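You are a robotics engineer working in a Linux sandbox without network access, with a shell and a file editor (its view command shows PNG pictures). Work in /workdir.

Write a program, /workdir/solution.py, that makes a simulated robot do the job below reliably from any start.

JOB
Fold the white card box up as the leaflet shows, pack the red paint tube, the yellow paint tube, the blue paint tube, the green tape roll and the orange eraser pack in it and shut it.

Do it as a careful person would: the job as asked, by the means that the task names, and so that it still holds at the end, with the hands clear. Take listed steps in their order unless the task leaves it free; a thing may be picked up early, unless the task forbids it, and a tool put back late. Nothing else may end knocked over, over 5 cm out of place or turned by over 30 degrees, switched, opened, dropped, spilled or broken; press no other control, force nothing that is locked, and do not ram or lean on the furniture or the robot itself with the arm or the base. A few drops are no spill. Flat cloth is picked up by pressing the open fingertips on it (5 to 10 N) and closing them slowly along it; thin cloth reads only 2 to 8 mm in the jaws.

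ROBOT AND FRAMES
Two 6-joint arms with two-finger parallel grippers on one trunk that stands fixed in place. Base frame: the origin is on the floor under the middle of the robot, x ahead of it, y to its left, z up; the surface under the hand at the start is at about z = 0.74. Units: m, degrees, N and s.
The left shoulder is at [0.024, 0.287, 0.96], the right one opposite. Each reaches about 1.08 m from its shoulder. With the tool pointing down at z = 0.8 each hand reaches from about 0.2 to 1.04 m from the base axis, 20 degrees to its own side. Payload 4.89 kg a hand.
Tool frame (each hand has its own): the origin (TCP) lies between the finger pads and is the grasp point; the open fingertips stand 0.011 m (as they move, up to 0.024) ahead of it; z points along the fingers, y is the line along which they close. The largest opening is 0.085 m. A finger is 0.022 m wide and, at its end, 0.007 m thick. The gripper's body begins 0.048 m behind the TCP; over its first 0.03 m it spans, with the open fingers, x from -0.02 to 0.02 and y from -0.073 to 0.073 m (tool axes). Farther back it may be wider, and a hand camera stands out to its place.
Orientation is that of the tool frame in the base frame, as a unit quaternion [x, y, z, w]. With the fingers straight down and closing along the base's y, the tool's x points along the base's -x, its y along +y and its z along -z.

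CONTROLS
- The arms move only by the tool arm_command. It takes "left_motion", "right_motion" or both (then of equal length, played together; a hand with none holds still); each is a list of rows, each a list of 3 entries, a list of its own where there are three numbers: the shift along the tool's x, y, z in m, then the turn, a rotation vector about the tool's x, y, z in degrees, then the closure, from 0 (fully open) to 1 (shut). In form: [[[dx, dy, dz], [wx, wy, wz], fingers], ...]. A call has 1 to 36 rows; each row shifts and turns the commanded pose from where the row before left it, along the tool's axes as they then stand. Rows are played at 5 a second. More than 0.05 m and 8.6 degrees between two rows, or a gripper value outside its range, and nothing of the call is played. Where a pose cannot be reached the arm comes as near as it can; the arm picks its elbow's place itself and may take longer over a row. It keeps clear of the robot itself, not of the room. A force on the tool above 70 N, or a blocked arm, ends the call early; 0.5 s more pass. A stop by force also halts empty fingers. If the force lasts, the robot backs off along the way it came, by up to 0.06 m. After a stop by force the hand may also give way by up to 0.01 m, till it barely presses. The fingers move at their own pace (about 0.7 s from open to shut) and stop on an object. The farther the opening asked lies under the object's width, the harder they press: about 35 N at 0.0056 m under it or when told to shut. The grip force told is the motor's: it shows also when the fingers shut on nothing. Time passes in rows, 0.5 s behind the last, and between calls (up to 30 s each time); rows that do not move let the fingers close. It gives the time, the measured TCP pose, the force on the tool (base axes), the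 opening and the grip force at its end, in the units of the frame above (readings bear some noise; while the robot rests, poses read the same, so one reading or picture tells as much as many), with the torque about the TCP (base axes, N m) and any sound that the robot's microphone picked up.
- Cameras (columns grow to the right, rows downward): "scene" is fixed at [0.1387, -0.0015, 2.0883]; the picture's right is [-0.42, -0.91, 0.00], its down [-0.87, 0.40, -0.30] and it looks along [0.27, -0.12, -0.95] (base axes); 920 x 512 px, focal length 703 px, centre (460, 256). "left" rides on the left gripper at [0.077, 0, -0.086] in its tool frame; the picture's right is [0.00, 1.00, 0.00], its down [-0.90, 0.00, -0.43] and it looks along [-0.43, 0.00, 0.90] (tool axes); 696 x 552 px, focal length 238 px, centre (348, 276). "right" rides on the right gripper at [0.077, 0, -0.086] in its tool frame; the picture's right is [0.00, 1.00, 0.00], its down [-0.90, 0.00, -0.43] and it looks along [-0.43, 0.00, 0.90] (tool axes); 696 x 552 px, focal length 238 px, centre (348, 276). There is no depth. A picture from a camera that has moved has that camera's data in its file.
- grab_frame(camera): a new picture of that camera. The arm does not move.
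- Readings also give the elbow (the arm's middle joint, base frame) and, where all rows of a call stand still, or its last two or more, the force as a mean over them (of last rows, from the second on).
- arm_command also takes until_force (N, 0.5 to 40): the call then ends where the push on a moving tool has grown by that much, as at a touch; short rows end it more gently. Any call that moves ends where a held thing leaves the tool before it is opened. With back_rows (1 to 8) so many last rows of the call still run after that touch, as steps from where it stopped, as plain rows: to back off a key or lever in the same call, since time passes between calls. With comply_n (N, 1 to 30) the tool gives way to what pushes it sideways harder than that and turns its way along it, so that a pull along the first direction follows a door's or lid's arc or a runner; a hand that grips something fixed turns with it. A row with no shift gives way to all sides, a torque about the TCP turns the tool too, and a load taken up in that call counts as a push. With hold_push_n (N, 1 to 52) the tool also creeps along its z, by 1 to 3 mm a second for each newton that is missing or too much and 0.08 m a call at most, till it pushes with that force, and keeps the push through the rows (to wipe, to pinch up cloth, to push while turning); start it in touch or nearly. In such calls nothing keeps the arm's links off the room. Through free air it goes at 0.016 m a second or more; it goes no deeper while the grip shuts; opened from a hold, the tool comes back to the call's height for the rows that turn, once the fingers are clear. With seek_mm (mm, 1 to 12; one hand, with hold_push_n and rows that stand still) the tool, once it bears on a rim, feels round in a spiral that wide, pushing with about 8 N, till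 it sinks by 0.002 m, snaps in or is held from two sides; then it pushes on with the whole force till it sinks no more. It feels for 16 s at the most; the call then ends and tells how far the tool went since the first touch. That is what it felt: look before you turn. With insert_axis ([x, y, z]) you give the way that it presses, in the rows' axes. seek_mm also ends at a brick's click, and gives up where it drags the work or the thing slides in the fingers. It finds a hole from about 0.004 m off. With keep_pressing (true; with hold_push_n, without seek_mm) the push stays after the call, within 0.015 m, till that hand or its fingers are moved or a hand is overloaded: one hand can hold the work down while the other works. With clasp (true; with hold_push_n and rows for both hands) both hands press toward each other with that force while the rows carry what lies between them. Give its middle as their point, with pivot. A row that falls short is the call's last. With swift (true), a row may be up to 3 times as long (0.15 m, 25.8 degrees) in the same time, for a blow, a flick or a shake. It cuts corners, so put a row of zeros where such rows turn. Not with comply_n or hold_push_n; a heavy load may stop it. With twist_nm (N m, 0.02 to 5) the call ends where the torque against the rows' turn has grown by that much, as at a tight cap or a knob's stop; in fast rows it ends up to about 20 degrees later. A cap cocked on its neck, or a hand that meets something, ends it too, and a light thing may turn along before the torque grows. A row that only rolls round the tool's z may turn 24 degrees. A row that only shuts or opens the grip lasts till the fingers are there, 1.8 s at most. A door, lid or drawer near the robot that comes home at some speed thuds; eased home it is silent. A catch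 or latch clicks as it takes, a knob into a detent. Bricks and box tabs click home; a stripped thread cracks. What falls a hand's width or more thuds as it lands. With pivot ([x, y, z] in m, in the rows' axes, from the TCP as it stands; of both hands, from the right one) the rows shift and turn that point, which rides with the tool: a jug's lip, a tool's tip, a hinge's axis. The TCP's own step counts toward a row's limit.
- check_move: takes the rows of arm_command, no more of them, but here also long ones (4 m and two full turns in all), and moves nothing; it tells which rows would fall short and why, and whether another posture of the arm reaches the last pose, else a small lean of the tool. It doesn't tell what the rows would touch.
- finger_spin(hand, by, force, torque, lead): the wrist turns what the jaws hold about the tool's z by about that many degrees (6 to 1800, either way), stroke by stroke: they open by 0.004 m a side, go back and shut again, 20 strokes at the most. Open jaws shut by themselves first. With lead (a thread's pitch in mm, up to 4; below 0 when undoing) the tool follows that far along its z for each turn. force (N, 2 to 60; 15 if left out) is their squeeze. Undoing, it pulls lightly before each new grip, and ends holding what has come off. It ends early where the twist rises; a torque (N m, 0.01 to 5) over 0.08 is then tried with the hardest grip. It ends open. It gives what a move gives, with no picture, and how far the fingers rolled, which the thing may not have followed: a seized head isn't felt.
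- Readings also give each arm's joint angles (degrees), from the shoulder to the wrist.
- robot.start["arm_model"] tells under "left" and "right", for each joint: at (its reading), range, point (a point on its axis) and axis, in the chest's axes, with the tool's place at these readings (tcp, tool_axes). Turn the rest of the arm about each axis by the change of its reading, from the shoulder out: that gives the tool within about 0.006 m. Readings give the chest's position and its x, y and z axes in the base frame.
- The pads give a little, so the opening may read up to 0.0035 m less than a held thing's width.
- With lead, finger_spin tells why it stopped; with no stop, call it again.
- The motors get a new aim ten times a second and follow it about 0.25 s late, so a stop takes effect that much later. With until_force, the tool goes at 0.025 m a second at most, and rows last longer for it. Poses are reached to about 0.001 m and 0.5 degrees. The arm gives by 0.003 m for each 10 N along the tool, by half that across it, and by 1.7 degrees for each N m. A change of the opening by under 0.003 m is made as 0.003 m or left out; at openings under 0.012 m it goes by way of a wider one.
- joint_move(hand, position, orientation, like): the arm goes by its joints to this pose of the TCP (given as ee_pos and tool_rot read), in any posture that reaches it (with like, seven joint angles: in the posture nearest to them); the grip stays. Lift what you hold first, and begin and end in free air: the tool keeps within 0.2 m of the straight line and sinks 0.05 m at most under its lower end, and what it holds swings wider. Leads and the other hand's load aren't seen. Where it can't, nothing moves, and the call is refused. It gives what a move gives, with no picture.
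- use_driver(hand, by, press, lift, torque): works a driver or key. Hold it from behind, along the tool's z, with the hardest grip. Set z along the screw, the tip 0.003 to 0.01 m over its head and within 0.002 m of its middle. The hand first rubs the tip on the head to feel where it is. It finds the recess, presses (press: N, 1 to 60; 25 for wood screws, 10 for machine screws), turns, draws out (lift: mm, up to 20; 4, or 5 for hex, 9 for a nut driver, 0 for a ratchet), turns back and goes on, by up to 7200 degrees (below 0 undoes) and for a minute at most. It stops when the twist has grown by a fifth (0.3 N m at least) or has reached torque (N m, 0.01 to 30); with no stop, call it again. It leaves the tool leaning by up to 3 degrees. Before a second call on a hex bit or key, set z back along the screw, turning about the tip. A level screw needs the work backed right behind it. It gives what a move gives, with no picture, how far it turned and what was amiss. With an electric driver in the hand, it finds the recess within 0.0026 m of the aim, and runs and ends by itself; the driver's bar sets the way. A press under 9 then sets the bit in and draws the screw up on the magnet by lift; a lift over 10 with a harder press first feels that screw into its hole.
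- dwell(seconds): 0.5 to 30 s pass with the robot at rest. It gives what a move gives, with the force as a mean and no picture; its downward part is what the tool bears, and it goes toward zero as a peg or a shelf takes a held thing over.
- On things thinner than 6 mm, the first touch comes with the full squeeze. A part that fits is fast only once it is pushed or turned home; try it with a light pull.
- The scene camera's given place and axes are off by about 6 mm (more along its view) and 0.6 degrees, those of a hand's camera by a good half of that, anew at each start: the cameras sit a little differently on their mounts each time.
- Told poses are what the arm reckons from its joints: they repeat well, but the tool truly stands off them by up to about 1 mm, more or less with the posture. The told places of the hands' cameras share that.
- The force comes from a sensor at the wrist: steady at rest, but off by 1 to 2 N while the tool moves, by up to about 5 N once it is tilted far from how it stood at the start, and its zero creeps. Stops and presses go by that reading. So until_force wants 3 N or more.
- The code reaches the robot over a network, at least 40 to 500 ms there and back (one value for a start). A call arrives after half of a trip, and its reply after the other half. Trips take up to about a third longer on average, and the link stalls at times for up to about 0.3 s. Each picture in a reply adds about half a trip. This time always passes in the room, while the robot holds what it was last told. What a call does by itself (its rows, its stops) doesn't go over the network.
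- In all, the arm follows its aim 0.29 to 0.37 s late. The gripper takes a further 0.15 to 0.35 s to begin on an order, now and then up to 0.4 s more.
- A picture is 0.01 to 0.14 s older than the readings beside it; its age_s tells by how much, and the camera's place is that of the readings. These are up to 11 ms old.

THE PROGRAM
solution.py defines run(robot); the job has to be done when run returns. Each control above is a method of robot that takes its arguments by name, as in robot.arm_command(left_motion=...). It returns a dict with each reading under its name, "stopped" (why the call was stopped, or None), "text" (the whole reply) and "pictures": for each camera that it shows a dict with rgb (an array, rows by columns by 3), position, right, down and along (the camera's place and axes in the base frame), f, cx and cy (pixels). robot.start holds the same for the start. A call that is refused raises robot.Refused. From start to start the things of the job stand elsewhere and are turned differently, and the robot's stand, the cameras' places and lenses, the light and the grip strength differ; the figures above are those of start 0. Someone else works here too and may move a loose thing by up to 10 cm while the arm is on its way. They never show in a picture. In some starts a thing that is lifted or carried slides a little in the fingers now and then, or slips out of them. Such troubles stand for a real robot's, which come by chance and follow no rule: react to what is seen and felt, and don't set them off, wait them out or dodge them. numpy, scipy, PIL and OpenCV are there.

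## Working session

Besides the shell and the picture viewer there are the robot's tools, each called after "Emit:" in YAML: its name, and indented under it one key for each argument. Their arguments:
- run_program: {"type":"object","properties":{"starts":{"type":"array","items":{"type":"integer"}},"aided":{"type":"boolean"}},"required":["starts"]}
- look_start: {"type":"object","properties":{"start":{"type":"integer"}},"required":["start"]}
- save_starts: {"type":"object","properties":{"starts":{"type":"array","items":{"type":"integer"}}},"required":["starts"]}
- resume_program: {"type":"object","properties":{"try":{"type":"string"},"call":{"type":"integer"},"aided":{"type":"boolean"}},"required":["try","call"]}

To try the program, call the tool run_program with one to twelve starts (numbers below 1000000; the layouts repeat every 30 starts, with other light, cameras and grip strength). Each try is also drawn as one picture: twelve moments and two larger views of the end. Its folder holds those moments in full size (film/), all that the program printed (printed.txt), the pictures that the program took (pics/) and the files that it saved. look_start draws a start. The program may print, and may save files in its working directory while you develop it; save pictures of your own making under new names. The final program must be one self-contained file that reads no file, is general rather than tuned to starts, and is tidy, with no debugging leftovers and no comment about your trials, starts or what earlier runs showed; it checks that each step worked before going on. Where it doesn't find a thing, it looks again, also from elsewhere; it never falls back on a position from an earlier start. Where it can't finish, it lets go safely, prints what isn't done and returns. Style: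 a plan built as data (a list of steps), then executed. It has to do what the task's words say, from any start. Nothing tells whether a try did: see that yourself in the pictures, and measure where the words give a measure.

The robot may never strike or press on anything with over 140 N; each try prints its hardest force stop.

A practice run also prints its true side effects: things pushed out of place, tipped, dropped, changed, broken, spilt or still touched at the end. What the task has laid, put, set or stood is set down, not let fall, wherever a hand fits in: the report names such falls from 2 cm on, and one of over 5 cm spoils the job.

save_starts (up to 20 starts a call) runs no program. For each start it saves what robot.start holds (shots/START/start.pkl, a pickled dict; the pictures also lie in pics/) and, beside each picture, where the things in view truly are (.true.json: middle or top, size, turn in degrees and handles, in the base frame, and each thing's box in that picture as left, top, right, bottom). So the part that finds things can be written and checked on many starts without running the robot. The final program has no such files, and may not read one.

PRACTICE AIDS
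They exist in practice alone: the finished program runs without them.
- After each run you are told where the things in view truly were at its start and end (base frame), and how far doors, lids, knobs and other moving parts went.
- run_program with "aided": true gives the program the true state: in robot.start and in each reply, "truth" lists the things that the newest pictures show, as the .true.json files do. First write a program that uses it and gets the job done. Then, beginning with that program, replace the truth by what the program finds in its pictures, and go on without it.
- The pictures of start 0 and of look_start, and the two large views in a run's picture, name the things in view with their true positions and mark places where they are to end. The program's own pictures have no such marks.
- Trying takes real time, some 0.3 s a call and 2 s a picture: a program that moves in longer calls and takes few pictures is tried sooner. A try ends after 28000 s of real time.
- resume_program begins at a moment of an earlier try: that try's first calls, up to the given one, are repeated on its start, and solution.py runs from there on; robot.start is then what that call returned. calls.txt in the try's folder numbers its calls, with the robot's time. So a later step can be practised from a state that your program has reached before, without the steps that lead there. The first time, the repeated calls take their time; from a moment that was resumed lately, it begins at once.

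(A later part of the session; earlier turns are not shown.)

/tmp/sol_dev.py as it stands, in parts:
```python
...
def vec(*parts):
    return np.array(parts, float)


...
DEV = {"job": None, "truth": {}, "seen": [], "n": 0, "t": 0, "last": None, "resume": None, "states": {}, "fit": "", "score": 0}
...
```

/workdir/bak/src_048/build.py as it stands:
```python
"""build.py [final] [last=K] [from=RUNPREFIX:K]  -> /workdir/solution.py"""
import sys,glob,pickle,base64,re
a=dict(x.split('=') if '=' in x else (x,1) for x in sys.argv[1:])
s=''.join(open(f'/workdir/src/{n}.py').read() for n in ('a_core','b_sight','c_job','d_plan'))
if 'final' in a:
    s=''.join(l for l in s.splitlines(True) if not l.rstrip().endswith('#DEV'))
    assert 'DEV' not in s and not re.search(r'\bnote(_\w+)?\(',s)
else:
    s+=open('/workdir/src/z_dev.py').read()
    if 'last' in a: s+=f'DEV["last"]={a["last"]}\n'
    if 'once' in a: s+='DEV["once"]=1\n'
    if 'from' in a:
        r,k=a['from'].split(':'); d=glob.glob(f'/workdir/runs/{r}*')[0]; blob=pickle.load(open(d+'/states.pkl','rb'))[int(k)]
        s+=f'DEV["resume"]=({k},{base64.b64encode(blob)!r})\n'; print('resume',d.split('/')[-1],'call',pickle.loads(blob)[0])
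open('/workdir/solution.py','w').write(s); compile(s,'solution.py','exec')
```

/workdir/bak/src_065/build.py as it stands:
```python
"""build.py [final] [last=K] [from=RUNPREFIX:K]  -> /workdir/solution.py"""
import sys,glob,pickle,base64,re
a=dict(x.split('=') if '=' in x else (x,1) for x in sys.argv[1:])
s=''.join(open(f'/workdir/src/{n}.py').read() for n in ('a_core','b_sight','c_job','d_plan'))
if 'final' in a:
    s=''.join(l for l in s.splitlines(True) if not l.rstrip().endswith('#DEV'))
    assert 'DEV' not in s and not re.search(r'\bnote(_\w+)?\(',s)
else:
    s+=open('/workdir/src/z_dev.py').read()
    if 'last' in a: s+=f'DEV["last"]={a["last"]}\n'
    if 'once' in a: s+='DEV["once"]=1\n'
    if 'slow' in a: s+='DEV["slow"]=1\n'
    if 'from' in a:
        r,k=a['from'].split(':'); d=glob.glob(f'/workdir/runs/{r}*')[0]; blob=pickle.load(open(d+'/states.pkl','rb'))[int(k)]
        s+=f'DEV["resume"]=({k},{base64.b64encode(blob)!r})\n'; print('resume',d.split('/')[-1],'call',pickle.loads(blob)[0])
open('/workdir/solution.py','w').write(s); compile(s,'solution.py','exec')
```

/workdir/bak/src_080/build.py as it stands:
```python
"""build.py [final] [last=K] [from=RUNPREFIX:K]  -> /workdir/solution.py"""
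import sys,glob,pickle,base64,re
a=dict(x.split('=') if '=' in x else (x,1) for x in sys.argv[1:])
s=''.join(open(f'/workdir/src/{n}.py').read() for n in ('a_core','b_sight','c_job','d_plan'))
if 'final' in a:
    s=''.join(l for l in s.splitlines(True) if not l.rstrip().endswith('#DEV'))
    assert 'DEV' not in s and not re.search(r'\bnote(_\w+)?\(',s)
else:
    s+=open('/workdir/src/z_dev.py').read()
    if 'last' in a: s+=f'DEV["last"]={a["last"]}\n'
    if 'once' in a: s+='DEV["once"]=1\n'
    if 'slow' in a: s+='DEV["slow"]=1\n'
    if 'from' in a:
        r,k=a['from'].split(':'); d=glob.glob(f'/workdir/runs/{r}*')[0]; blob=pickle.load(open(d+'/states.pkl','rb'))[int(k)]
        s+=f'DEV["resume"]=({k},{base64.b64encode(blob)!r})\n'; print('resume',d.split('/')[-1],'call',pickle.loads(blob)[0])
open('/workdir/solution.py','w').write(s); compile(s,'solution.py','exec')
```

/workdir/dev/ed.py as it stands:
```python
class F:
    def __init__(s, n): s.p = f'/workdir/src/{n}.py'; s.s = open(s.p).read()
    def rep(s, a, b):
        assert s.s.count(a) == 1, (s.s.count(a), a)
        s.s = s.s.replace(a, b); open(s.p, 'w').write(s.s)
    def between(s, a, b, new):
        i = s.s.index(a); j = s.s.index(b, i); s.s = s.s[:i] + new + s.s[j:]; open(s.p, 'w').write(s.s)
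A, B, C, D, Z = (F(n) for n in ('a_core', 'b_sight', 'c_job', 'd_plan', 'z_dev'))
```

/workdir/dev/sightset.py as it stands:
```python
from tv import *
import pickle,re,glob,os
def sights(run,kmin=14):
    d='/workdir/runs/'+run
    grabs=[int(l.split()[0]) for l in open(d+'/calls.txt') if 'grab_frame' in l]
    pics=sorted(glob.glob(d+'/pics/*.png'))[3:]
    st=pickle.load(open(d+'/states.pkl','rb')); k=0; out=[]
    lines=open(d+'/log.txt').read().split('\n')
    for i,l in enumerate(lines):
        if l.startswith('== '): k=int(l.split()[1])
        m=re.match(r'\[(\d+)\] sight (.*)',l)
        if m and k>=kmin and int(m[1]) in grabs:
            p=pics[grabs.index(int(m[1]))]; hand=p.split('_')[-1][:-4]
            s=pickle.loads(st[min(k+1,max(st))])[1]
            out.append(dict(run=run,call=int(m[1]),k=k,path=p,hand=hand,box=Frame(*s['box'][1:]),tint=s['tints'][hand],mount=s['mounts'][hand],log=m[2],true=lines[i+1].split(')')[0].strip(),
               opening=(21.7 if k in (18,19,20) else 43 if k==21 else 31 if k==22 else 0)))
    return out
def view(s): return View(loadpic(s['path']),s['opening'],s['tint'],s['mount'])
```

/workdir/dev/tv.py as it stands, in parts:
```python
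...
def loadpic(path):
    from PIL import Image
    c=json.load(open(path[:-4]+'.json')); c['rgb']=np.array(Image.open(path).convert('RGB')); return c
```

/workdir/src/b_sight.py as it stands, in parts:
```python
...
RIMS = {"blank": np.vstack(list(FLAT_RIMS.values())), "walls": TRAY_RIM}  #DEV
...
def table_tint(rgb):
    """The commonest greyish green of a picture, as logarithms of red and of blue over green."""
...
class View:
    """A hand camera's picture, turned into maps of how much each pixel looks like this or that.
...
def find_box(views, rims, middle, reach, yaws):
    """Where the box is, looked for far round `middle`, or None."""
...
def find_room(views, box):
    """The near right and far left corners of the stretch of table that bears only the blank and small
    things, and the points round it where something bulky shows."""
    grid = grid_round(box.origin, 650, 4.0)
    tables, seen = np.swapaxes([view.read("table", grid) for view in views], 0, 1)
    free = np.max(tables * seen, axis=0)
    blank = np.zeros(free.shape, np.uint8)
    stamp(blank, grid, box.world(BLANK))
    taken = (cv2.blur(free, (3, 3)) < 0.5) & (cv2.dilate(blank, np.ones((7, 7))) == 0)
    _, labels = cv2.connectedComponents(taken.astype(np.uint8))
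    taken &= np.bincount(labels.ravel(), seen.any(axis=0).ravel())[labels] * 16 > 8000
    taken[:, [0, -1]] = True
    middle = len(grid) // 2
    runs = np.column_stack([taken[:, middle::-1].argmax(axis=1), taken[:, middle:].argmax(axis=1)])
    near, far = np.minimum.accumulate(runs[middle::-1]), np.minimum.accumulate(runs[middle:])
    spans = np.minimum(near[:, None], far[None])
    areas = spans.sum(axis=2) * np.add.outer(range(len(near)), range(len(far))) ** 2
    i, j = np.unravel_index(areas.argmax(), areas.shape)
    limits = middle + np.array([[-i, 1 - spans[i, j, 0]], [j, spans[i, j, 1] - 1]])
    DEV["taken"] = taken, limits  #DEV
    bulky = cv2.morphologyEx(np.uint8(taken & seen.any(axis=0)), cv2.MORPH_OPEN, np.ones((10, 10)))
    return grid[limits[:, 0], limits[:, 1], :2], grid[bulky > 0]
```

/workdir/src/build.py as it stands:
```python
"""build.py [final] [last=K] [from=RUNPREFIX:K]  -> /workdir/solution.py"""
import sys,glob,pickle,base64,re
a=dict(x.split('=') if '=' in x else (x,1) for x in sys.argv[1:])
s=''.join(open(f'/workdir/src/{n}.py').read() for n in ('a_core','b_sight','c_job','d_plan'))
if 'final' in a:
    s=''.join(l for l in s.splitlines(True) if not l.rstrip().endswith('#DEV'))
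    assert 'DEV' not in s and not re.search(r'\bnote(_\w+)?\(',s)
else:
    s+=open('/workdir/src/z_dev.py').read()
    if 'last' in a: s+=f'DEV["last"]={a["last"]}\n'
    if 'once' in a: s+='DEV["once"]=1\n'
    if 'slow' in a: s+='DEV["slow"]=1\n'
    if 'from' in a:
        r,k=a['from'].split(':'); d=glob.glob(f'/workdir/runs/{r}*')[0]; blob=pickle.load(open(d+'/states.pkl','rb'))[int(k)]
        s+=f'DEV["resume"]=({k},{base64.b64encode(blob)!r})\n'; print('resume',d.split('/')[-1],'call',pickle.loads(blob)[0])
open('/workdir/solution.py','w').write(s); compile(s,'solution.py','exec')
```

```bash
cd /workdir; sed -n 1,330p src/c_job.py
```

```text
# --------------------------------------------------------------------------------------------- job

HALF_CARD = CARD / 2
ARM_STIFFNESS = 3.0
BACK_HINGE = 69.0
BACK_LENGTH, LID_LENGTH, FLAP_LENGTH = 44.8, 128.2, 36.0
LID_UPRIGHT, LID_OPEN, LID_LOW = (62.0, 90.0), (47.0, 62.0), (22.0, 40.0)
SHAPE_MIDDLE = 104.0
OVER_THINGS, OVER_WALLS = 36.0, 72.0

# Where a hand takes the lid: so far to its own side, and with the fingertips so far beyond the flap's crease.
Pinch = namedtuple("Pinch", "offset beyond")
UNDER_FLAP, NEAR_WING, ON_FLAP = Pinch(17, -17), Pinch(-48, -17), Pinch(17, 10)

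# Pairs of fingertip places and camera headings from which the hands overlook the table.
LOOKOUTS = [{"left": ((560, 280, 1070), 90), "right": ((560, -190, 1070), -90)},
            {"left": ((620, 180, 1040), 170), "right": ((620, -160, 1040), -170)},
            {"left": ((480, 330, 1000), 60), "right": ((480, -280, 1000), -60)}]


def along_lid(slopes, distance):
    """The y and z of a point that far along the lid, for these slopes of back wall and lid."""
    return vec(BACK_HINGE, HALF_CARD) + BACK_LENGTH * level(slopes[0])[:2] + distance * level(slopes[1])[:2]


class Crease:
    """A crease whose panel lies towards `out`, and a shut hand that works on it from outside."""

    def __init__(self, hinge, out, camera):
        self.hinge, self.out, self.upright = hinge, out, upright(camera)
        self.nose = -(self.upright.T @ out)[:2] * (HALF_TIP, FINGER)

    def corner(self, reach, height, lean=0.0):
        """The fingertips' inner corner stands this far out from the crease and over it."""
        axes = turn(np.cross(UP, self.out), lean) @ self.upright
        return way(self.hinge + reach * self.out + height * UP, axes, 0.0, self.nose)

    def on_panel(self, angle, radius, lean):
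        return self.corner(radius * cos(angle) + HALF_CARD * sin(angle),
                           radius * sin(angle) - HALF_CARD * cos(angle), lean)

    def carrying(self, angle, length):
        """The panel's far edge rides on the finger's flank; once the panel is steep, the fingertips are behind it."""
        lean = np.interp(angle, (10, 70), (0, 20))
        flank = max(angle, 90 - lean)
        return self.corner(length * cos(angle) - 18 * cos(flank), length * sin(angle) - 18 * sin(flank), lean)

    def jaws(self, inner, height, opening, lean=0.0):
        """Jaws across the crease, with the inner fingertip this far inside it and this high over the table."""
        tilt = turn(np.cross(UP, self.out), lean)
        return way(self.hinge - inner * self.out + (height - HALF_CARD) * UP + tilt @ self.out * opening / 2,
                   tilt @ self.upright, opening)


class Job:
    """The steps of the job, and what is known of the table while they are done."""

    def __init__(self, robot):
        self.robot, self.arms = robot, Arms(robot)
        self.mounts, self.tints = {hand: np.zeros(6) for hand in HANDS}, {}
        self.rims = dict(FLAT_RIMS)
        self.box = self.room = self.clutter = self.sides = None
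        self.holding = self.pinching = self.pinch = self.carrying = None
        self.places, self.ceiling, self.rolled = {}, 130.0, False
        DEV["job"] = self  #DEV

    # ----- looking

    def look(self, hand):
        self.arms.wait(0.5)
        picture = self.robot.grab_frame(camera=hand)["pictures"][hand]
        if hand not in self.tints:
            self.tints[hand] = table_tint(picture["rgb"])
        brink = 0.0 if self.room is None else self.room[0, 0]
        return View(picture, self.arms.width(hand), self.tints[hand], self.mounts[hand], brink)

    def bare(self, view, points):
        """Whether the table shows at or behind these points of the box's frame."""
        table, seen = view.read("table", self.box.world(points)[None])
        note("bare", seen.mean(), table[seen].mean()); note_box()  #DEV
        return seen.mean() > 0.2 and table[seen].mean() > 0.6

    def outline(self):
        return np.vstack(list(self.rims.values()))

    def lookouts(self):
        """Yields the hands' pictures from more and more places over the table."""
        views = []
        for lookout in LOOKOUTS:
            self.fly({hand: way(vec(*place), upright(level(camera))) for hand, (place, camera) in lookout.items()})
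            views += [self.look(hand) for hand in HANDS]
            yield views

    def find_blank(self):
        for views in self.lookouts():
            self.box = find_box(views, self.outline(), vec(580, 0), 320, range(0, 360, 4))
            if self.box:
                self.room, self.clutter = find_room(views, self.box)
                note("room", self.room.ravel()); note_box()  #DEV
                return
        raise Setback("the blank is not found")

    def find_things(self, names, strict=False):
        """Looks for things all over the table and tells which ones it did not find.

        A faint match counts only once there is no place left to look from, and never if `strict`."""
        missing, reach = list(names), np.ptp(self.room, axis=0) / 2 + 120
        for views in self.lookouts():
            for name in list(missing):
                place = find_thing(views, THINGS[name], self.room.mean(axis=0), reach, self.clutter,
                                   strict or len(views) < len(HANDS) * len(LOOKOUTS))
                note_thing(name, place)  #DEV
                if place:
                    self.places[name] = place
                    missing.remove(name)
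            if not missing:
                break
        return missing

    def find_in_box(self, names):
        """Looks into the box from up to three sides, since glare may hide a thing. Tells what it did not find."""
        missing = list(names)
        self.overlook("left")
        for x, y in ((0, -1), (-1, -0.5), (1, -1)):
            camera = unit(self.box.along(x, y))
            self.arms.travel({"left": way(self.box.at(0, 0, 125) - 20 * camera, upright(camera))})
            view = self.look("left")
            for name in list(missing):
                place = find_thing([view], THINGS[name], self.box.origin, 85)
                note_thing(name, place)  #DEV
                if place and self.in_box(place):
                    self.places[name] = place
                    missing.remove(name)
            if not missing:
                break
        return missing

    def sight_box(self, hand):
        """Takes the box's place anew from a hand's picture. Tells how far it had moved, or None if it is not seen."""
        before, box = self.box, refit_box([self.look(hand)], self.outline(), self.box)
        self.box = box or before
        note("sight", box and round(box.gap(before, 100), 1), DEV["fit"]); note_box()  #DEV
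        return box and box.gap(before, 100)

    def overlook(self, hand):
        """One hand looks down on the box. If it does not show, both hands search the table for it."""
        spot = self.box.at(0, 0, max(170, self.ceiling - 15))
        home = unit(SHOULDER[hand] - spot * (1, 1, 0))
        self.fly({hand: way(spot - 60 * home, upright(home)), other(hand): self.aside(other(hand))})
        if self.sight_box(hand) is None:
            box = next(filter(None, (refit_box(views, self.outline(), self.box) for views in self.lookouts())), None)
            require(box, "the box is not found")
            self.box = box

    def approach(self, hand, goals):
        """Flies to `goals()`, which go by the box's place, until `hand` sees that the box has stayed there."""
        for _ in range(3):
            self.fly(goals())
            moved = self.sight_box(hand)
            if moved is None:
                self.overlook(hand)
                break
            if moved < 8:
                return
        self.fly(goals())

    def calibrate(self, hand):
        """Learns how a camera sits on its hand from pictures of the blank with the wrist turned three ways."""
        views = []
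        for y, height, twist in ((-10, 190, -80), (50, 130, 0), (110, 190, 80)):
            spot = self.box.at(0, y, height)
            camera = level(heading(SHOULDER[hand] - spot) + twist * own_side(hand)[1])
            self.fly({hand: way(spot, upright(camera)), other(hand): self.aside(other(hand))})
            views.append(self.look(hand))
        box = fit_box(views, self.outline(), self.box, self.mounts[hand])
        note("mount", hand, np.round(self.mounts[hand], 2).tolist(), DEV["fit"])  #DEV
        singles = [box and fit_box([view], self.outline(), box) for view in views]
        if not all(single and single.gap(box, 100) < 1.5 for single in singles):
            self.mounts[hand][:] = 0
            raise Setback("the pictures of the blank disagree")
        self.box = box
        note_box()  #DEV

    # ----- moving about

    def aside(self, hand):
        return way(vec(400, 0, TABLE + 260) + 500 * own_side(hand), upright(-AHEAD))

    def raised(self, waypoint):
        lack = TABLE + self.ceiling - waypoint.place[2]
        return shifted(waypoint, lack * UP) if lack > 10 else waypoint

    def way_out(self, hand):
        """Straight up; but from beside a hand that has the lid, back along the fingers."""
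        start = self.arms.aimed[hand]
        lack = self.raised(start).place[2] - start.place[2]
        if self.pinching != other(hand):
            return [self.raised(start)]
        return [shifted(start, 20 * UP), shifted(start, 20 * UP + lack * start.axes[:, 2] / start.axes[2, 2])]

    def rise(self, hands=HANDS):
        """Lifts the hands off whatever they work on."""
        paths = {hand: self.way_out(hand) for hand, aim in self.arms.aimed.items()
                 if hand in hands and self.raised(aim) is not aim}
        if self.holding and self.holding[0] in hands:
            self.holding = None
        if paths:
            self.arms.move(paths, loaded=True)

    def fly(self, goals):
        """Takes hands to their goals high enough to clear the box."""
        self.rise(goals)
        self.arms.move({hand: self.arms.route(hand, self.raised(goal)) + [goal] for hand, goal in goals.items()})

    def hold(self, hand, spot, away, lean, brace, ready):
        """`hand` presses the card down at a spot of the box; the other one goes to `ready()` and looks.

        The holding hand leans `away`, with its camera on top if the wrist can turn that way, and
        pushes sideways with the force `brace`, against what the other hand is going to do. A hand
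        that has the lid keeps it, and with it the box in its place."""
        arms, worker = self.arms, other(hand)

        def over(height):
            point = self.box.at(*spot) + height * UP
            axes = leaning(away, lean, -away)
            return touch(point, axes if abs(roll(hand, point, axes)) < ROLL_LIMIT else leaning(away, lean, away), -UP)

        if self.holding == (hand, spot):
            self.fly({worker: ready()})
            return
        if self.pinching:
            self.fly({hand: shifted(over(230), 150 * away)})
        else:
            self.approach(worker, lambda: {hand: over(110), worker: ready()})
        arms.move({hand: [over(10)]})
        arms.move({hand: [over(-12)]}, speed=30)
        self.holding = hand, spot
        require(arms.force(hand)[2] > 15, "the holding hand met no card")
        sideways = (arms.force(hand) + brace) * (1, 1, 0) / ARM_STIFFNESS
        arms.move({hand: [shifted(arms.aimed[hand], sideways)]}, loaded=True)
        note("hold", hand, tip(hand))  #DEV
        require(self.pinching or (self.sight_box(worker) or 0) < 8, "the box slid away from the holding hand")

    def let_go(self):
        """Sets down what a hand still holds, opens the fingers a little and lifts both hands clear."""
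        arms = self.arms
        if self.pinching and not self.holding:
            arms.attempt({other(self.pinching): self.way_out(other(self.pinching))}, loaded=True)
            arms.attempt({self.pinching: [self.on_lid(self.pinching, LID_OPEN, self.pinch)]}, speed=80)
        for hand in HANDS:
            if arms.width(hand) > 1 and arms.aimed[hand].opening < arms.width(hand) - 1:
                if hand == self.carrying:
                    down = (TABLE + 2 - arms.tip(hand)[2]) * UP
                    arms.attempt({hand: [shifted(arms.here(hand), down)]}, until_force=4)
                arms.attempt({hand: [arms.here(hand)._replace(opening=arms.width(hand) + 10)] * 5})
        self.carrying = self.pinching = None
        for hand in sorted(HANDS, key=lambda hand: -arms.tip(hand)[2]):
            if arms.attempt({hand: [self.raised(arms.aimed[hand])]}, loaded=True):
                arms.attempt({other(hand): [self.raised(arms.aimed[other(hand)])]
                              + arms.route(other(hand), self.aside(other(hand)))}, loaded=True)
                arms.attempt({hand: [self.raised(arms.aimed[hand])]}, loaded=True)
        self.holding = None

    def lean_for(self, hand, away):
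        """The direction nearest to `away` in which a hand can lean without getting in the other's way."""
        side = heading(own_side(hand))
        return level(side + np.clip(wrap(heading(away) - side), -45, 45))

    # ----- making room

    def cramped(self, box, sides, front):
        """By how much the table, the free room or the arms' own room falls short for folding these parts here."""
        on_table, clear = [(x, y, 0) for x in (-96, 96) for y in (-69, 69)], list(BLANK + (0, 0, 0))
        for side in sides:
            on_table += [(side * 158, y, 0) for y in (-10, 10)]
            clear += [(side * x, y, 0) for x, span in ((255, 45), (205, 135)) for y in (-span, span)]
        if front:
            on_table += [(x, -176, 0) for x in (-12, 12)]
            clear += [(x, -255, 0) for x in (-70, 70)]
        near, spots = np.maximum(self.room[0], (320, -np.inf)), box.world(on_table)[:, :2]
        return max(0, (near - spots).max(), 400 - np.linalg.norm(spots[:, None] - ARM_ROOTS, axis=2).min(),
                   (box.world(clear)[:, :2] + 12 - self.room[1]).max())

    def working_place(self):
        """The nearest place where the blank has room for all its folds."""
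        places = [Frame(origin, self.box.yaw) for origin in grid_round(self.box.origin, 150, 6.0).reshape(-1, 3)]
        return min(places, key=lambda box: 30 * self.cramped(box, (-1, 1), True) + box.gap(self.box, 0))

    def lid_place(self):
        """Where both hands can work on the lid: at the table's near edge, with the lid pointing away."""
        (near, right), (far, left) = self.room
        x = max(near + 85, min(far - 380, 450))
        y = np.clip((right + left) / 2 - 30, -70, np.interp(x, (500, 580), (60, -20)))
        return Frame(vec(x, np.clip(y, right + 200, left - 230), TABLE), -90)

    def way_to_lid_place(self, box):
        """The tray's places from `box` on: it slides over, then turns about the middle of its outline."""
        goal = self.lid_place()
        yaws = np.linspace(box.yaw, box.yaw + wrap(goal.yaw - box.yaw), 13)
        places = [Frame(goal.at(0, SHAPE_MIDDLE) - turn(UP, yaw) @ vec(0, SHAPE_MIDDLE, 0), yaw) for yaw in yaws]
        return [Frame(origin, box.yaw) for origin in np.linspace(box.origin, places[0].origin, 8)] + places[1:]

    def outlines_to_come(self):
        """Where the box and the hands that fold it still have to go."""
        work, outlines = self.box, [self.lid_place().world(oblong(-180, 180, -200, 600))]
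        if "front" in self.rims:
            work = self.working_place()
            outlines += [Frame(origin, work.yaw).world(outline)
                         for origin in np.linspace(self.box.origin, work.origin, 12)
                         for outline in (BLANK, oblong(-176, 176, -14, 14), oblong(-40, 40, -200, 0))]
        return outlines + [box.world(OPEN_BOX) for box in self.way_to_lid_place(work)]

    def clear_way(self):
        """Sets aside the things that lie on the blank or in the way of the folding."""
        self.places.clear()
        self.find_things(THINGS)
        grid = grid_round(self.room.mean(axis=0), (self.room[1] - self.room[0]) / 2, 3.0)
        busy = np.zeros(grid.shape[:2], np.uint8)
        for outline in self.outlines_to_come():
            stamp(busy, grid, outline)
        for name in list(self.places):
            masks = {key: np.zeros_like(busy) for key in self.places}
            for key, place in self.places.items():
                stamp(masks[key], grid, footprint(THINGS[key], place, 6))
            if (masks.pop(name) & busy).any():
                free = np.pad(1 - np.max([busy, *masks.values()], axis=0), 1)
                clearance = 3.0 * cv2.distanceTransform(free, cv2.DIST_L2, 5)[1:-1, 1:-1]
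                cost = np.linalg.norm(grid - self.places[name].origin, axis=2) - 30 * np.minimum(clearance, 62)
```

```bash
cd /workdir/dev; cat > roomshow.py <<'E'
from sightset import *
import sys
out=[]
for d in sys.argv[1:]:
    d='/workdir/runs/'+d
    P=sorted(glob.glob(d+'/pics/*.png'))[3:5]
    vs=[]
    for p in P:
        pic=loadpic(p); vs.append(View(pic,0,table_tint(pic['rgb']),np.zeros(6)))
    box=find_box(vs,RIMS['blank'],vec(580,0),320,range(0,360,4))
    room,cl=find_room(vs,box); print(room)
    t,l=DEV['taken']
    im=np.dstack([t*255]*3).astype(np.uint8); cv2.rectangle(im,(int(l[0,1]),int(l[0,0])),(int(l[1,1]),int(l[1,0])),(0,0,255),1)
    im=cv2.resize(im[::-1,::-1],(552,552))
    out.append(np.hstack([im]+[cv2.imread(p) for p in P]))
cv2.imwrite('/workdir/pics/m.png',np.vstack(out))
E
PYTHONPATH=/workdir/dev:$PYTHONPATH python3 roomshow.py 069_start20 069_start19
```

```text
[[ 356.  -411.2]
 [ 832.   328.8]]
[[ 297.  -349.8]
 [ 813.   378.2]]
```

View /workdir/pics/m.png

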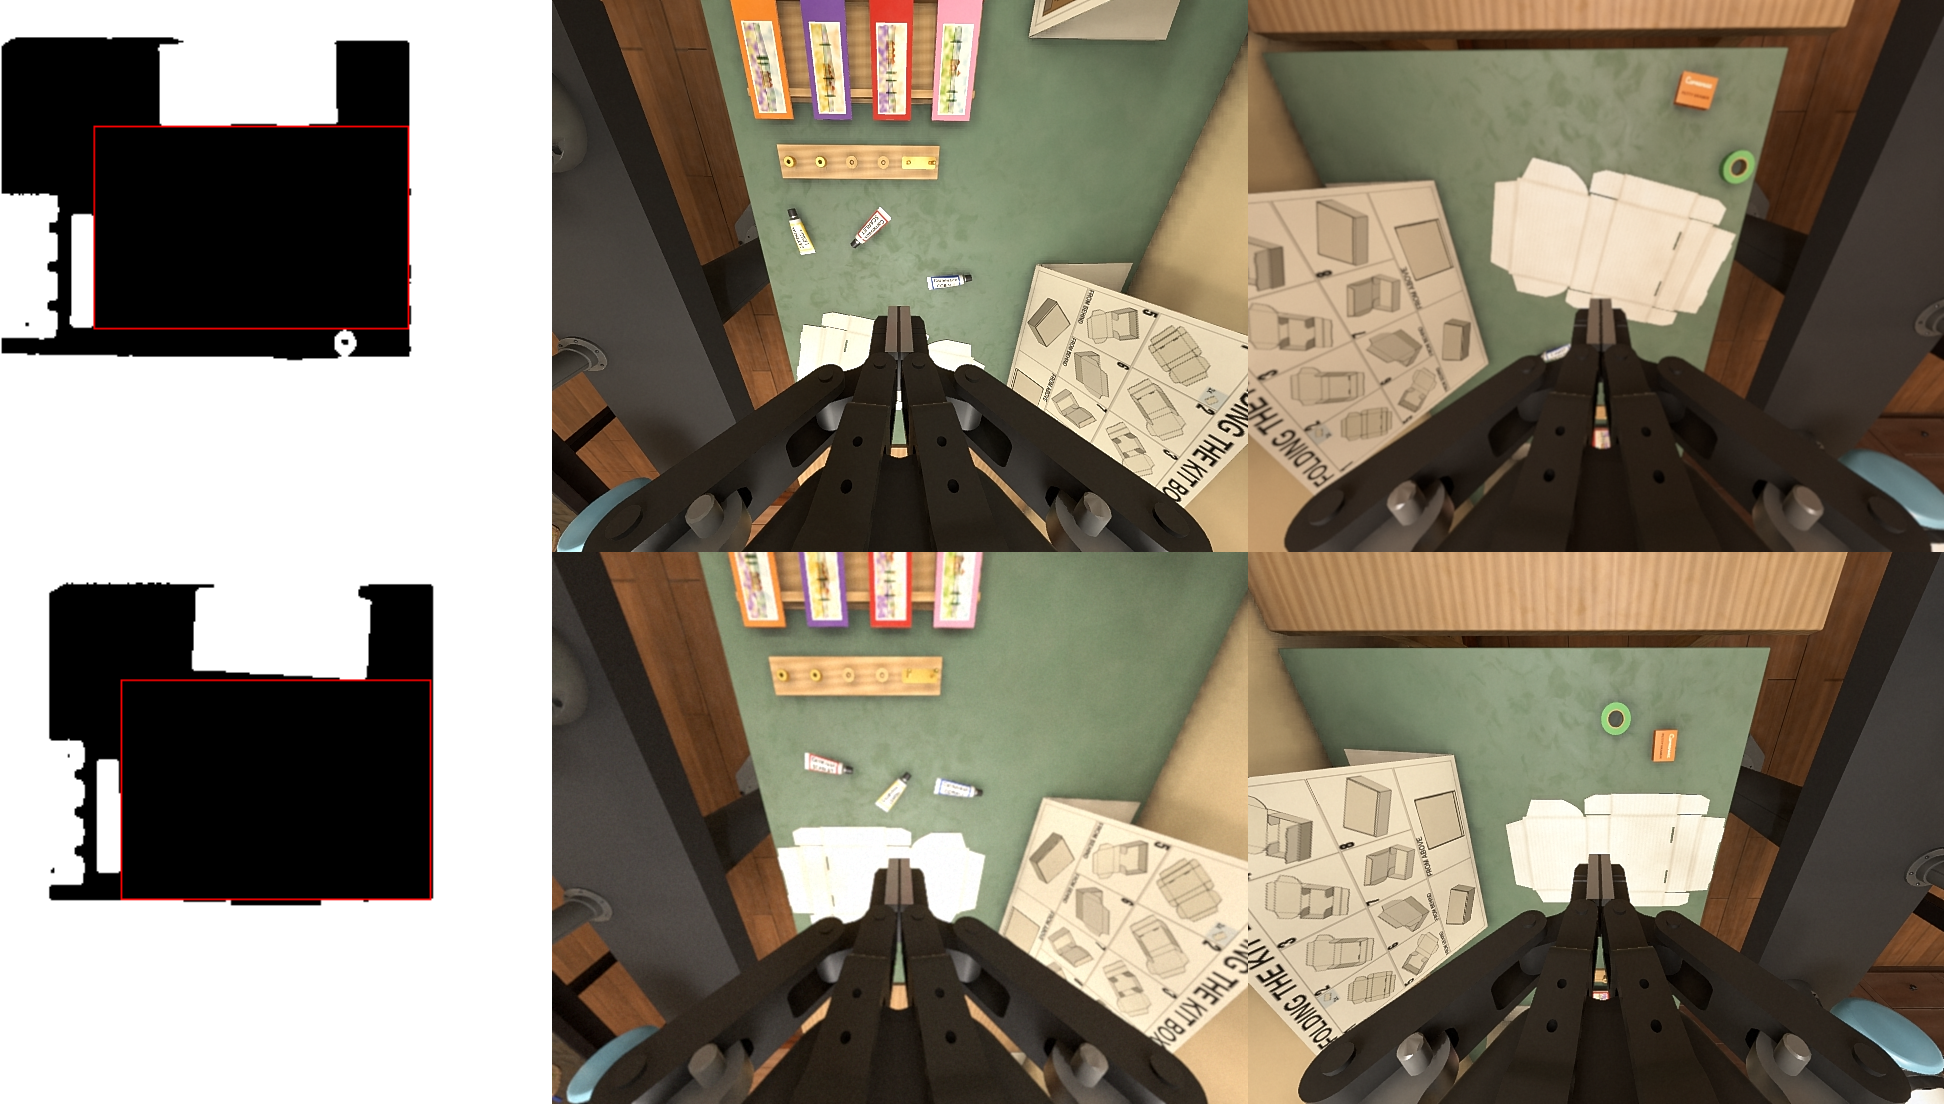

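```bash
cd /workdir/dev; python3 - <<'E'
from ed import *
B.rep('''    DEV["taken"] = taken, limits  #DEV
''','''    across = taken[:, limits[0, 1]:limits[1, 1]]
    limits[0, 0] = middle + 1 - np.argmax(across[middle::-1].mean(axis=1) > 0.3)
    across[limits[0, 0]:limits[1, 0]] = False
    DEV["taken"] = taken, limits  #DEV
''')
E
cd ..; python3 src/build.py; cd dev; time PYTHONPATH=/workdir/dev:$PYTHONPATH python3 roomtest.py
```

```text
0 065_start0 [297.0, -456.0, 837.0, 280.0] 416 [('blu', None, 0.16)]
1 070_start31 [398.0, -354.0, 886.0, 378.0] 501 []
2 065_start2 [296.0, -354.0, 828.0, 386.0] 422 []
3 070_start33 [395.0, -451.0, 903.0, 277.0] 434 [('yel', None, 0.12)]
4 070_start34 [302.0, -302.0, 830.0, 438.0] 347 []
5 070_start35 [294.0, -356.0, 762.0, 384.0] 398 []
6 070_start36 [300.0, -261.0, 832.0, 487.0] 359 []
6 072_start36 [300.0, -261.0, 832.0, 487.0] 359 []
6 080_start36 [300.0, -262.0, 832.0, 486.0] 359 []
7 070_start37 [347.0, -456.0, 855.0, 288.0] 399 [('red', None, 0.12)]
8 072_start38 [346.0, -354.0, 882.0, 382.0] 399 []
9 068_start9 [398.0, -256.0, 890.0, 480.0] 451 []
10 065_start10 [394.0, -254.0, 906.0, 482.0] 503 []
11 068_start11 [347.0, -460.0, 871.0, 284.0] 419 []
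11 086_start101 [356.0, -452.0, 876.0, 280.0] 419 [('red', None, 0.15)]
12 068_start12 [452.0, -349.0, 964.0, 383.0] 503 []
12 080_start42 [449.0, -360.0, 961.0, 384.0] 503 []
12 086_start132 [450.0, -354.0, 962.0, 386.0] 503 [('gre', None, 0.15), ('ora', None, 0.38)]
13 068_start13 [346.0, -301.0, 898.0, 435.0] 399 []
13 086_start163 [350.0, -305.0, 906.0, 435.0] 399 []
14 068_start14 [452.0, -259.0, 992.0, 485.0] 508 []
14 069_start14 [452.0, -259.0, 992.0, 485.0] 508 []
14 086_start194 [446.0, -257.0, 990.0, 491.0] 508 [('gre', None, 0.15), ('ora', None, 0.14)]
15 072_start45 [346.0, -361.0, 886.0, 383.0] 427 []
15 086_start225 [343.0, -356.0, 883.0, 384.0] 427 [('ora', None, 0.4)]
16 065_start16 [451.0, -361.0, 955.0, 379.0] 517 [('ora', None, 0.4)]
16 086_start256 [444.0, -353.0, 940.0, 383.0] 517 [('ora', None, 0.27)]
17 072_start47 [296.0, -358.0, 820.0, 382.0] 358 []
18 072_start48 [451.0, -405.0, 975.0, 335.0] 527 []
19 069_start19 [297.0, -350.0, 813.0, 378.0] 434 []
20 069_start20 [292.0, -411.0, 832.0, 329.0] 336 []
21 069_start21 [298.0, -306.0, 838.0, 434.0] 343 [('yel', None, 0.17)]
22 069_start22 [301.0, -304.0, 821.0, 436.0] 366 []
23 072_start53 [298.0, -402.0, 822.0, 330.0] 409 [('ora', None, 0.42)]
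24 065_start24 [400.0, -253.0, 912.0, 487.0] 453 []
24 080_start54 [399.0, -249.0, 919.0, 487.0] 453 []
25 080_start55 [292.0, -253.0, 788.0, 491.0] 363 []
26 069_start26 [449.0, -302.0, 957.0, 426.0] 514 []
26 070_start26 [449.0, -298.0, 957.0, 426.0] 514 []
27 080_start57 [300.0, -253.0, 796.0, 483.0] 370 []
28 080_start58 [395.0, -301.0, 899.0, 435.0] 445 []
29 065_start29 [344.0, -355.0, 844.0, 389.0] 396 []
29 068_start29 [344.0, -355.0, 844.0, 389.0] 396 []
real	1m18.863s
user	2m19.858s
sys	0m1.362s
```

```bash
cd /workdir; sed -n 330,620p src/c_job.py
```

```text
                cost = np.linalg.norm(grid - self.places[name].origin, axis=2) - 30 * np.minimum(clearance, 62)
                spot = grid[np.unravel_index(cost.argmin(), cost.shape)]
                hand = self.hand_for((spot + self.places[name].origin) / 2)
                yaw = self.pick(hand, name)
                self.put(hand, name, Frame(spot, yaw))

    def drag(self, hand, spot, along, goals):
        """Pinches a standing wall that runs `along` at a spot of the box, and slides the box through `goals`."""
        arms = self.arms

        def pinching(box, height=0.0, opening=5.0):
            return way(box.at(*spot) + height * UP, upright(box.along(*along)), opening)

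        self.approach(hand, lambda: {hand: pinching(self.box, 110, 28), other(hand): self.aside(other(hand))})
        arms.move({hand: [pinching(self.box, 30, 28)]})
        require(not arms.attempt({hand: [pinching(self.box, 0, 28)]}, until_force=5), "a finger landed on the wall")
        arms.move({hand: [pinching(self.box, 0, 0 if "front" in self.rims else 5)] * 6})
        note("pinch", tip(hand))  #DEV
        require(arms.width(hand) > 1, "the wall is not between the fingers")
        opening = arms.aimed[hand].opening
        arms.move({hand: [pinching(box, 0, opening) for box in goals(self.box)]}, speed=90, spin=25, loaded=True)
        self.box = goals(self.box)[-1]
        arms.move({hand: [pinching(self.box, 0, 28)] * 5 + [pinching(self.box, 110, 28)]}, loaded=True)
        if self.sight_box(hand) is None:
            self.overlook(hand)

    def shift_blank(self):
        """Pulls the blank by its standing side to where the other folds have room."""
        if self.cramped(self.box, (-1, 1), True) > 3:
            side, goal = self.sides[0], self.working_place()
            if goal.gap(self.box, 0) > 3:
                hand = self.side_hand(side)
                along = min(((0, 1), (0, -1)),
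                            key=lambda along: abs(roll(hand, self.box.origin, upright(self.box.along(*along)))))
                self.drag(hand, (side * 95.5, 0, 30), along, lambda box: [Frame(goal.origin, box.yaw)])
                require(self.box.gap(goal, 0) < 15, "the blank did not follow the hand")

    def square_up(self):
        """Slides the tray by its front wall to the place for the lid's folds."""
        def twist(choice):
            return max(abs(roll(choice[0], box.at(0, FRONT_MIDDLE), upright(box.along(choice[1], 0))))
                       for box in self.way_to_lid_place(self.box))

        hand, camera = min(((hand, camera) for hand in HANDS for camera in (-1, 1)), key=twist)
        self.drag(hand, (0, FRONT_MIDDLE, 30), (camera, 0), self.way_to_lid_place)
        require(self.box.gap(self.lid_place(), 100) < 25, "the tray did not follow the hand")

    # ----- folding

    def feel_edge(self, hand, crease, length):
        """Slides a fingertip over the table against a panel's edge and corrects the crease's place by it."""
        arms = self.arms
        arms.move({hand: arms.route(hand, crease.corner(length + 7, 90)) + [crease.corner(length + 7, 5)]})
        arms.move({hand: [crease.corner(length + 6, -2)]}, speed=20)
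        for reach in (length - 3.5, length - 6.5):
            arms.move({hand: [crease.corner(reach, -2)]}, speed=20, loaded=True)
            note("feel", round(length - reach, 1), tip(hand))  #DEV
            if arms.force(hand) @ crease.out > 5:
                error = crease.out @ (arms.pose(hand)[0] - crease.corner(length, -2).place)
                crease.hinge = crease.hinge + error * crease.out
                note("hinge", self.box.local(crease.hinge))  #DEV
                return True
        return False

    def lift_edge(self, hand, crease, length, preloads, angle):
        """Presses a fingertip against a flat panel's edge and lifts it by friction. Tells whether it met the edge.

        Only a short panel bears on the finger hard enough to be felt."""
        for _ in range(3):
            if not self.feel_edge(hand, crease, length):
                return False
            arc = [crease.on_panel(*point)
                   for point in np.linspace((0, length - preloads[0], 0), (angle, length - preloads[1], 9), 7)]
            self.arms.move({hand: [crease.corner(length - preloads[0], -2)] * 2 + arc[1:] + arc[-1:] * 6},
                           speed=20, loaded=True)
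            note("first", tip(hand)); note_box()  #DEV
            if length > WALL_TOP or self.arms.force(hand) @ crease.out > 2.5:
                return True
        raise Setback("the edge slips off the finger")

    def pry(self, hand, crease, length, preloads, sag=0.0):
        """Raises a flat panel by its edge: a first lift leaves it ajar, a second one gets under it.

        A panel with creases of its own comes short by `sag` on the way."""
        arms = self.arms
        if self.lift_edge(hand, crease, length, preloads, 28):
            arms.move({hand: [crease.on_panel(28, length + 4, 9), crease.corner(length + 5, 1)]}, speed=30, loaded=True)
        arc = [crease.on_panel(angle, length - 4 - sag * sin(2 * angle), min(angle, 20)) for angle in range(3, 46, 3)]
        arms.move({hand: [crease.corner(length + 3, -2)] + [crease.corner(length - 4, -2)] * 2 + arc}, speed=25)
        note("second", tip(hand)); note_box()  #DEV

    def overfold(self, hand, crease, radius, angle):
        """Bends a raised panel so far that it springs back to where it should stand."""
        arms = self.arms
        arc = [crease.on_panel(a, radius, np.clip(160 - a, 0, 20)) for a in np.linspace(70, angle, 12)]
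        arms.move({hand: arc}, speed=40, loaded=True)
        pushed = arms.steady_force(hand, 6)
        note("over", tip(hand)); note_box()  #DEV
        arms.move({hand: arc[::-2] + [crease.on_panel(55, radius + 25, 20), crease.corner(radius + 15, 75, 10)]},
                  speed=60, loaded=True)
        resistance = (pushed - arms.steady_force(hand)) @ (sin(angle) * crease.out - cos(angle) * UP)
        note("resistance", round(resistance, 1)); note_box()  #DEV
        require(resistance > 1.2, "the panel slipped off the finger")

    def side_hand(self, side):
        out = self.box.along(side, 0)
        hand = self.hand_for(self.box.origin + out)
        return hand if abs(roll(hand, self.box.at(side * 120, 0), upright(out))) < ROLL_LIMIT else other(hand)

    def hold_floor(self, side, ready):
        holder = other(self.side_hand(side))
        self.hold(holder, (-side * 25, 0, CARD), self.lean_for(holder, self.box.along(-side, 0)), 35,
                  self.box.along(5 * side, 0), ready)

    def raise_side(self, order):
        """Stands a side up; the one with more room comes first."""
        self.sides = self.sides or sorted((1, -1), key=lambda side: self.cramped(self.box, [side], False))
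        side = self.sides[order]
        hand = self.side_hand(side)

        def crease():
            return Crease(self.box.at(side * 96.5, 0, HALF_CARD), self.box.along(side, 0), self.box.along(side, 0))

        self.hold_floor(side, lambda: crease().corner(20, 140))
        self.rims.pop(side, None)
        fold = crease()
        self.pry(hand, fold, 45, (6.5, 6.5))
        self.overfold(hand, fold, 39, 156)

    def fold_ear(self, order, end):
        """Sweeps an ear inwards round its crease. The finger rises on the way, to lift it over the slot."""
        arms, side = self.arms, self.sides[order]
        hand, angle = self.side_hand(side), 162 if end > 0 else 154

        def pushing(a, gap=0.0):
            box, lean = self.box, np.interp(a, (40, 105, 135), (88, 76, 82))
            flat, inward = box.along(0, end), box.along(-side * sin(lean), 0, cos(lean))
            hinge = box.at(side * 96.5, end * 65.6, HALF_CARD) + 13 * box.along(side * cos(lean), 0, sin(lean))
            behind = HALF_CARD + HALF_TIP * abs(cos(a)) + 8 * abs(sin(a)) + gap
            return way(hinge + 33 * (cos(a) * flat + sin(a) * inward) - behind * (cos(a) * inward - sin(a) * flat),
                       leaning(box.along(side, 0), 5, box.along(side, 0)))

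        self.hold_floor(side, lambda: shifted(pushing(-45, 6), 125 * UP))
        arms.move({hand: [shifted(pushing(-45, 6), 48 * UP), pushing(-45, 6)]})
        arms.move({hand: [pushing(a) for a in np.linspace(-45, angle, 20)]}, speed=60)
        arms.wait(5)
        note("ear", tip(hand)); note_box()  #DEV
        arms.move({hand: [pushing(a) for a in np.linspace(angle, 70, 7)[1:]] + [shifted(pushing(70), 48 * UP)]},
                  speed=80, loaded=True)
        require(self.bare(self.look(hand), patch(108, 124, 78, 100, 12) * (side, end, 1)), "the ear still sticks out")

    def fold_front(self):
        """Stands the front wall up, rolls its inner half over the ears and presses the tabs home.

        A wall that has been rolled in before and has sprung back is caught with open jaws."""
        choices = [(hand, np.sign(self.box.along(1, 0) @ (own_side(hand) - 0.8 * AHEAD))) for hand in HANDS[::-1]]
        hand, side = max(choices, key=lambda choice: own_side(choice[0]) @ self.box.along(0.4 * choice[1], -1))

        def crease():
            cameras = self.box.along(0, -1), self.box.along(0, 1)
            camera = min(cameras, key=lambda camera: abs(roll(hand, self.box.at(0, -150), upright(camera))))
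            return Crease(self.box.at(0, -69, HALF_CARD), self.box.along(0, -1), camera)

        def narrow():
            return Crease(self.box.at(24 * side, -69, HALF_CARD), self.box.along(0, -1), self.box.along(side, 0))

        self.hold(other(hand), (-42 * side, 10, CARD), unit(self.box.along(-0.4 * side, 1)), 25, self.box.along(0, -5),
                  lambda: narrow().corner(25, 160))
        lift, fold = crease(), narrow()
        self.rims.pop("front", None)
        if self.rolled:
            self.fly({hand: fold.jaws(-20, 100, 46, 35)})
            self.arms.move({hand: [fold.jaws(*jaws) for jaws in ((-3, 58, 46, 35), (36, 63, 46, 35), (34, 48, 38, 18),
                                                                 (33, 34, 36, 0))]}, speed=30)
            note("caught", tip(hand)); note_box()  #DEV
        else:
            self.stand_front(hand, lift, fold)
            self.roll_front(hand, fold)
        self.lock_front(hand, fold)

    def stand_front(self, hand, lift, fold):
        """Pries the front wall up with the fingertips' broad side and pushes it upright with their narrow one."""
        arms = self.arms
        for _ in range(3):
            self.pry(hand, lift, 95.3, (4, 8), 8)
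            arms.move({hand: [lift.on_panel(62, 83, 20)]}, speed=30, loaded=True)
            arms.wait(1.5)
            arms.move({hand: [lift.on_panel(40, 90, 20), lift.corner(112, 35, 10)]}, speed=80, loaded=True)
            arms.travel({hand: fold.corner(112, 20, 20)})
            arc = (15, 90, 20), (35, 88, 20), (55, 86, 20), (62, 82, 20), (70, 80, 20), (80, 80, 10), (90, 80, 10)
            arms.move({hand: [fold.on_panel(*point) for point in arc]}, speed=40)
            note("front up", tip(hand)); note_box()  #DEV
            if self.bare(self.look(hand), patch(-70, 70, -150, -115, 0)):
                return
        raise Setback("the front wall slips off the finger")

    def roll_front(self, hand, fold):
        """Bends the front wall's upper half inwards, and with one finger still on it opens the jaws over the wall."""
        arc = [fold.corner(-2 - 6.1 * sin(a / 2) - 30 * sin(a) + HALF_CARD * cos(a),
                           45.3 + 6.1 * cos(a / 2) + 30 * cos(a) + HALF_CARD * sin(a))
               for a in (15, 30, 45, 60, 72, 84)]
        self.arms.move({hand: arc + [fold.jaws(29.1, 55.9, opening) for opening in np.linspace(0, 36, 10)]},
                       speed=30, loaded=True)
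        note("rolled", tip(hand)); note_box()  #DEV

    def lock_front(self, hand, fold):
        """Goes down astride the front wall, pinches its halves together and presses on its top until the tabs click.

        A fingertip that sticks on the inner half on the way down is freed by going up again."""
        arms = self.arms
        for _ in range(3):
            arms.move({hand: [fold.jaws(29.1, 20, 36), fold.jaws(28.5, 2.5, 30)]}, speed=30, loaded=True)
            note("straddled", tip(hand)); note_box()  #DEV
            self.rolled = True
            if arms.force(hand)[2] < 12 and arms.width(hand) < 35:
                break
            arms.move({hand: [fold.jaws(29.1, 20, 36), fold.jaws(29.1, 38, 36)]}, speed=60, loaded=True)
        for opening in (26, 22, 18, 15, 12, 9, 5.5):
            inner = opening / 2 + max(opening / 2 - 1.5, 3)
            arms.move({hand: [fold.jaws(inner, 5.5, opening)] * 3}, speed=30, loaded=True)
            note("closing", tip(hand), arms.state[hand + "_finger_force"]); note_box()  #DEV
        arms.wait(2)
        note("waited", tip(hand)); note_box()  #DEV
        arms.move({hand: [fold.jaws(13.5, 5.5, 21)] * 4 + [fold.jaws(13.5, 62, 21), fold.jaws(4, 62, 0)]},
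                  speed=80, loaded=True)
        note("opened", tip(hand)); note_box()  #DEV
        for height in (41, 38):
            arms.move({hand: [fold.jaws(4, 52, 0)] + [fold.jaws(4, height, 0)] * 2}, speed=20, loaded=True)
            note("pressed", tip(hand)); note_box()  #DEV
            if arms.clicks >= 2:
                break
        self.rise([hand])
        require(arms.clicks, "the tabs did not click into their slots")
        self.rims["tray"] = TRAY_RIM

    def hold_tray(self, hand, x):
        """One hand presses the tray's floor down for the other one's work on the lid."""
        side = -1 if hand == "left" else 1
        self.hold(hand, (x, -18, CARD), self.box.along(side, 0), 35, self.box.along(0, 3),
                  lambda: way(self.box.at(-150 * side, 30, 200), upright(self.box.along(0, -1))))

    def on_lid(self, hand, slopes, pinch, opening=0.0, bend=0.0):
        """Jaws astride the flap, for these slopes of back wall and lid."""
        box, side = self.box, -1 if hand == "left" else 1
        up = box.along(0, cos(slopes[1] + bend), sin(slopes[1] + bend))
        return way(box.at(pinch.offset * side, *along_lid(slopes, LID_LENGTH)) + pinch.beyond * up,
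                   aim(-cos(20) * up - sin(20) * box.along(side, 0), box.along(side, 0)), opening)

    def pinch_lid(self, hand, pinch):
        """Shuts the jaws on the upright lid and tells whether it is between them."""
        self.arms.move({hand: [self.on_lid(hand, LID_UPRIGHT, pinch)] * 6})
        note("taken", tip(hand), self.arms.state[hand + "_finger_force"]); note_box()  #DEV
        self.pinching, self.pinch = hand if self.arms.width(hand) > 1 else None, pinch
        return bool(self.pinching)

    def catch_lid(self, hand, rests=(LID_OPEN, LID_LOW)):
        """Catches the lid's edge between open jaws at one of its resting slopes and draws it upright."""
        def astride(slopes, gap, depth, opening):
            y, z = along_lid(slopes, LID_LENGTH + FLAP_LENGTH)
            return way(self.box.at(-UNDER_FLAP.offset * own_side(hand)[1], y + gap - opening / 2, z - depth),
                       self.on_lid(hand, LID_UPRIGHT, UNDER_FLAP).axes, opening)

        for rest in rests:
            self.fly({hand: astride(rest, 35, -35, 84)})
            drawn = [astride(slopes, gap, 25, opening) for slopes, gap, opening
                     in zip(np.linspace(rest, LID_UPRIGHT, 4), (-8, -4, 0, 4), (84, 84, 65, 25))]
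            self.arms.move({hand: [astride(rest, 35, 25, 84), *drawn, self.on_lid(hand, LID_UPRIGHT, UNDER_FLAP, 20)]},
                           speed=110)
            note("astride", tip(hand)); note_box()  #DEV
            if self.pinch_lid(hand, UNDER_FLAP):
                self.straighten_lid(hand)
                return True
        return False

    def straighten_lid(self, hand):
        """Pulls the pinched lid up until it is taut, which tells where on it the fingertips are."""
        arms, slack = self.arms, self.arms.here(hand)
        arms.attempt({hand: [shifted(slack, height * UP) for height in np.arange(1.5, 28, 1.5)]}, until_force=10)
        note("pulled", tip(hand), tip(other(hand))); note_box()  #DEV
        self.pinch = self.pinch._replace(beyond=self.pinch.beyond + arms.pose(hand)[0][2] - slack.place[2])

    def hold_lid(self, hand, pinch):
        """Has one hand hold the lid upright by `pinch` and the other one hold the tray down."""
        if self.pinching == other(hand):
            self.let_go()
        if not self.holding:
            self.hold_tray(other(hand), 0)
        require(self.pinching or self.catch_lid(hand), "the lid is not between the fingers")
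        loose = self.arms.aimed[hand]._replace(opening=14)
        self.arms.move({hand: [loose] * 4 + [self.on_lid(hand, LID_UPRIGHT, pinch, 14)]}, speed=80, loaded=True)
        require(self.pinch_lid(hand, pinch), "the lid slipped out")
```

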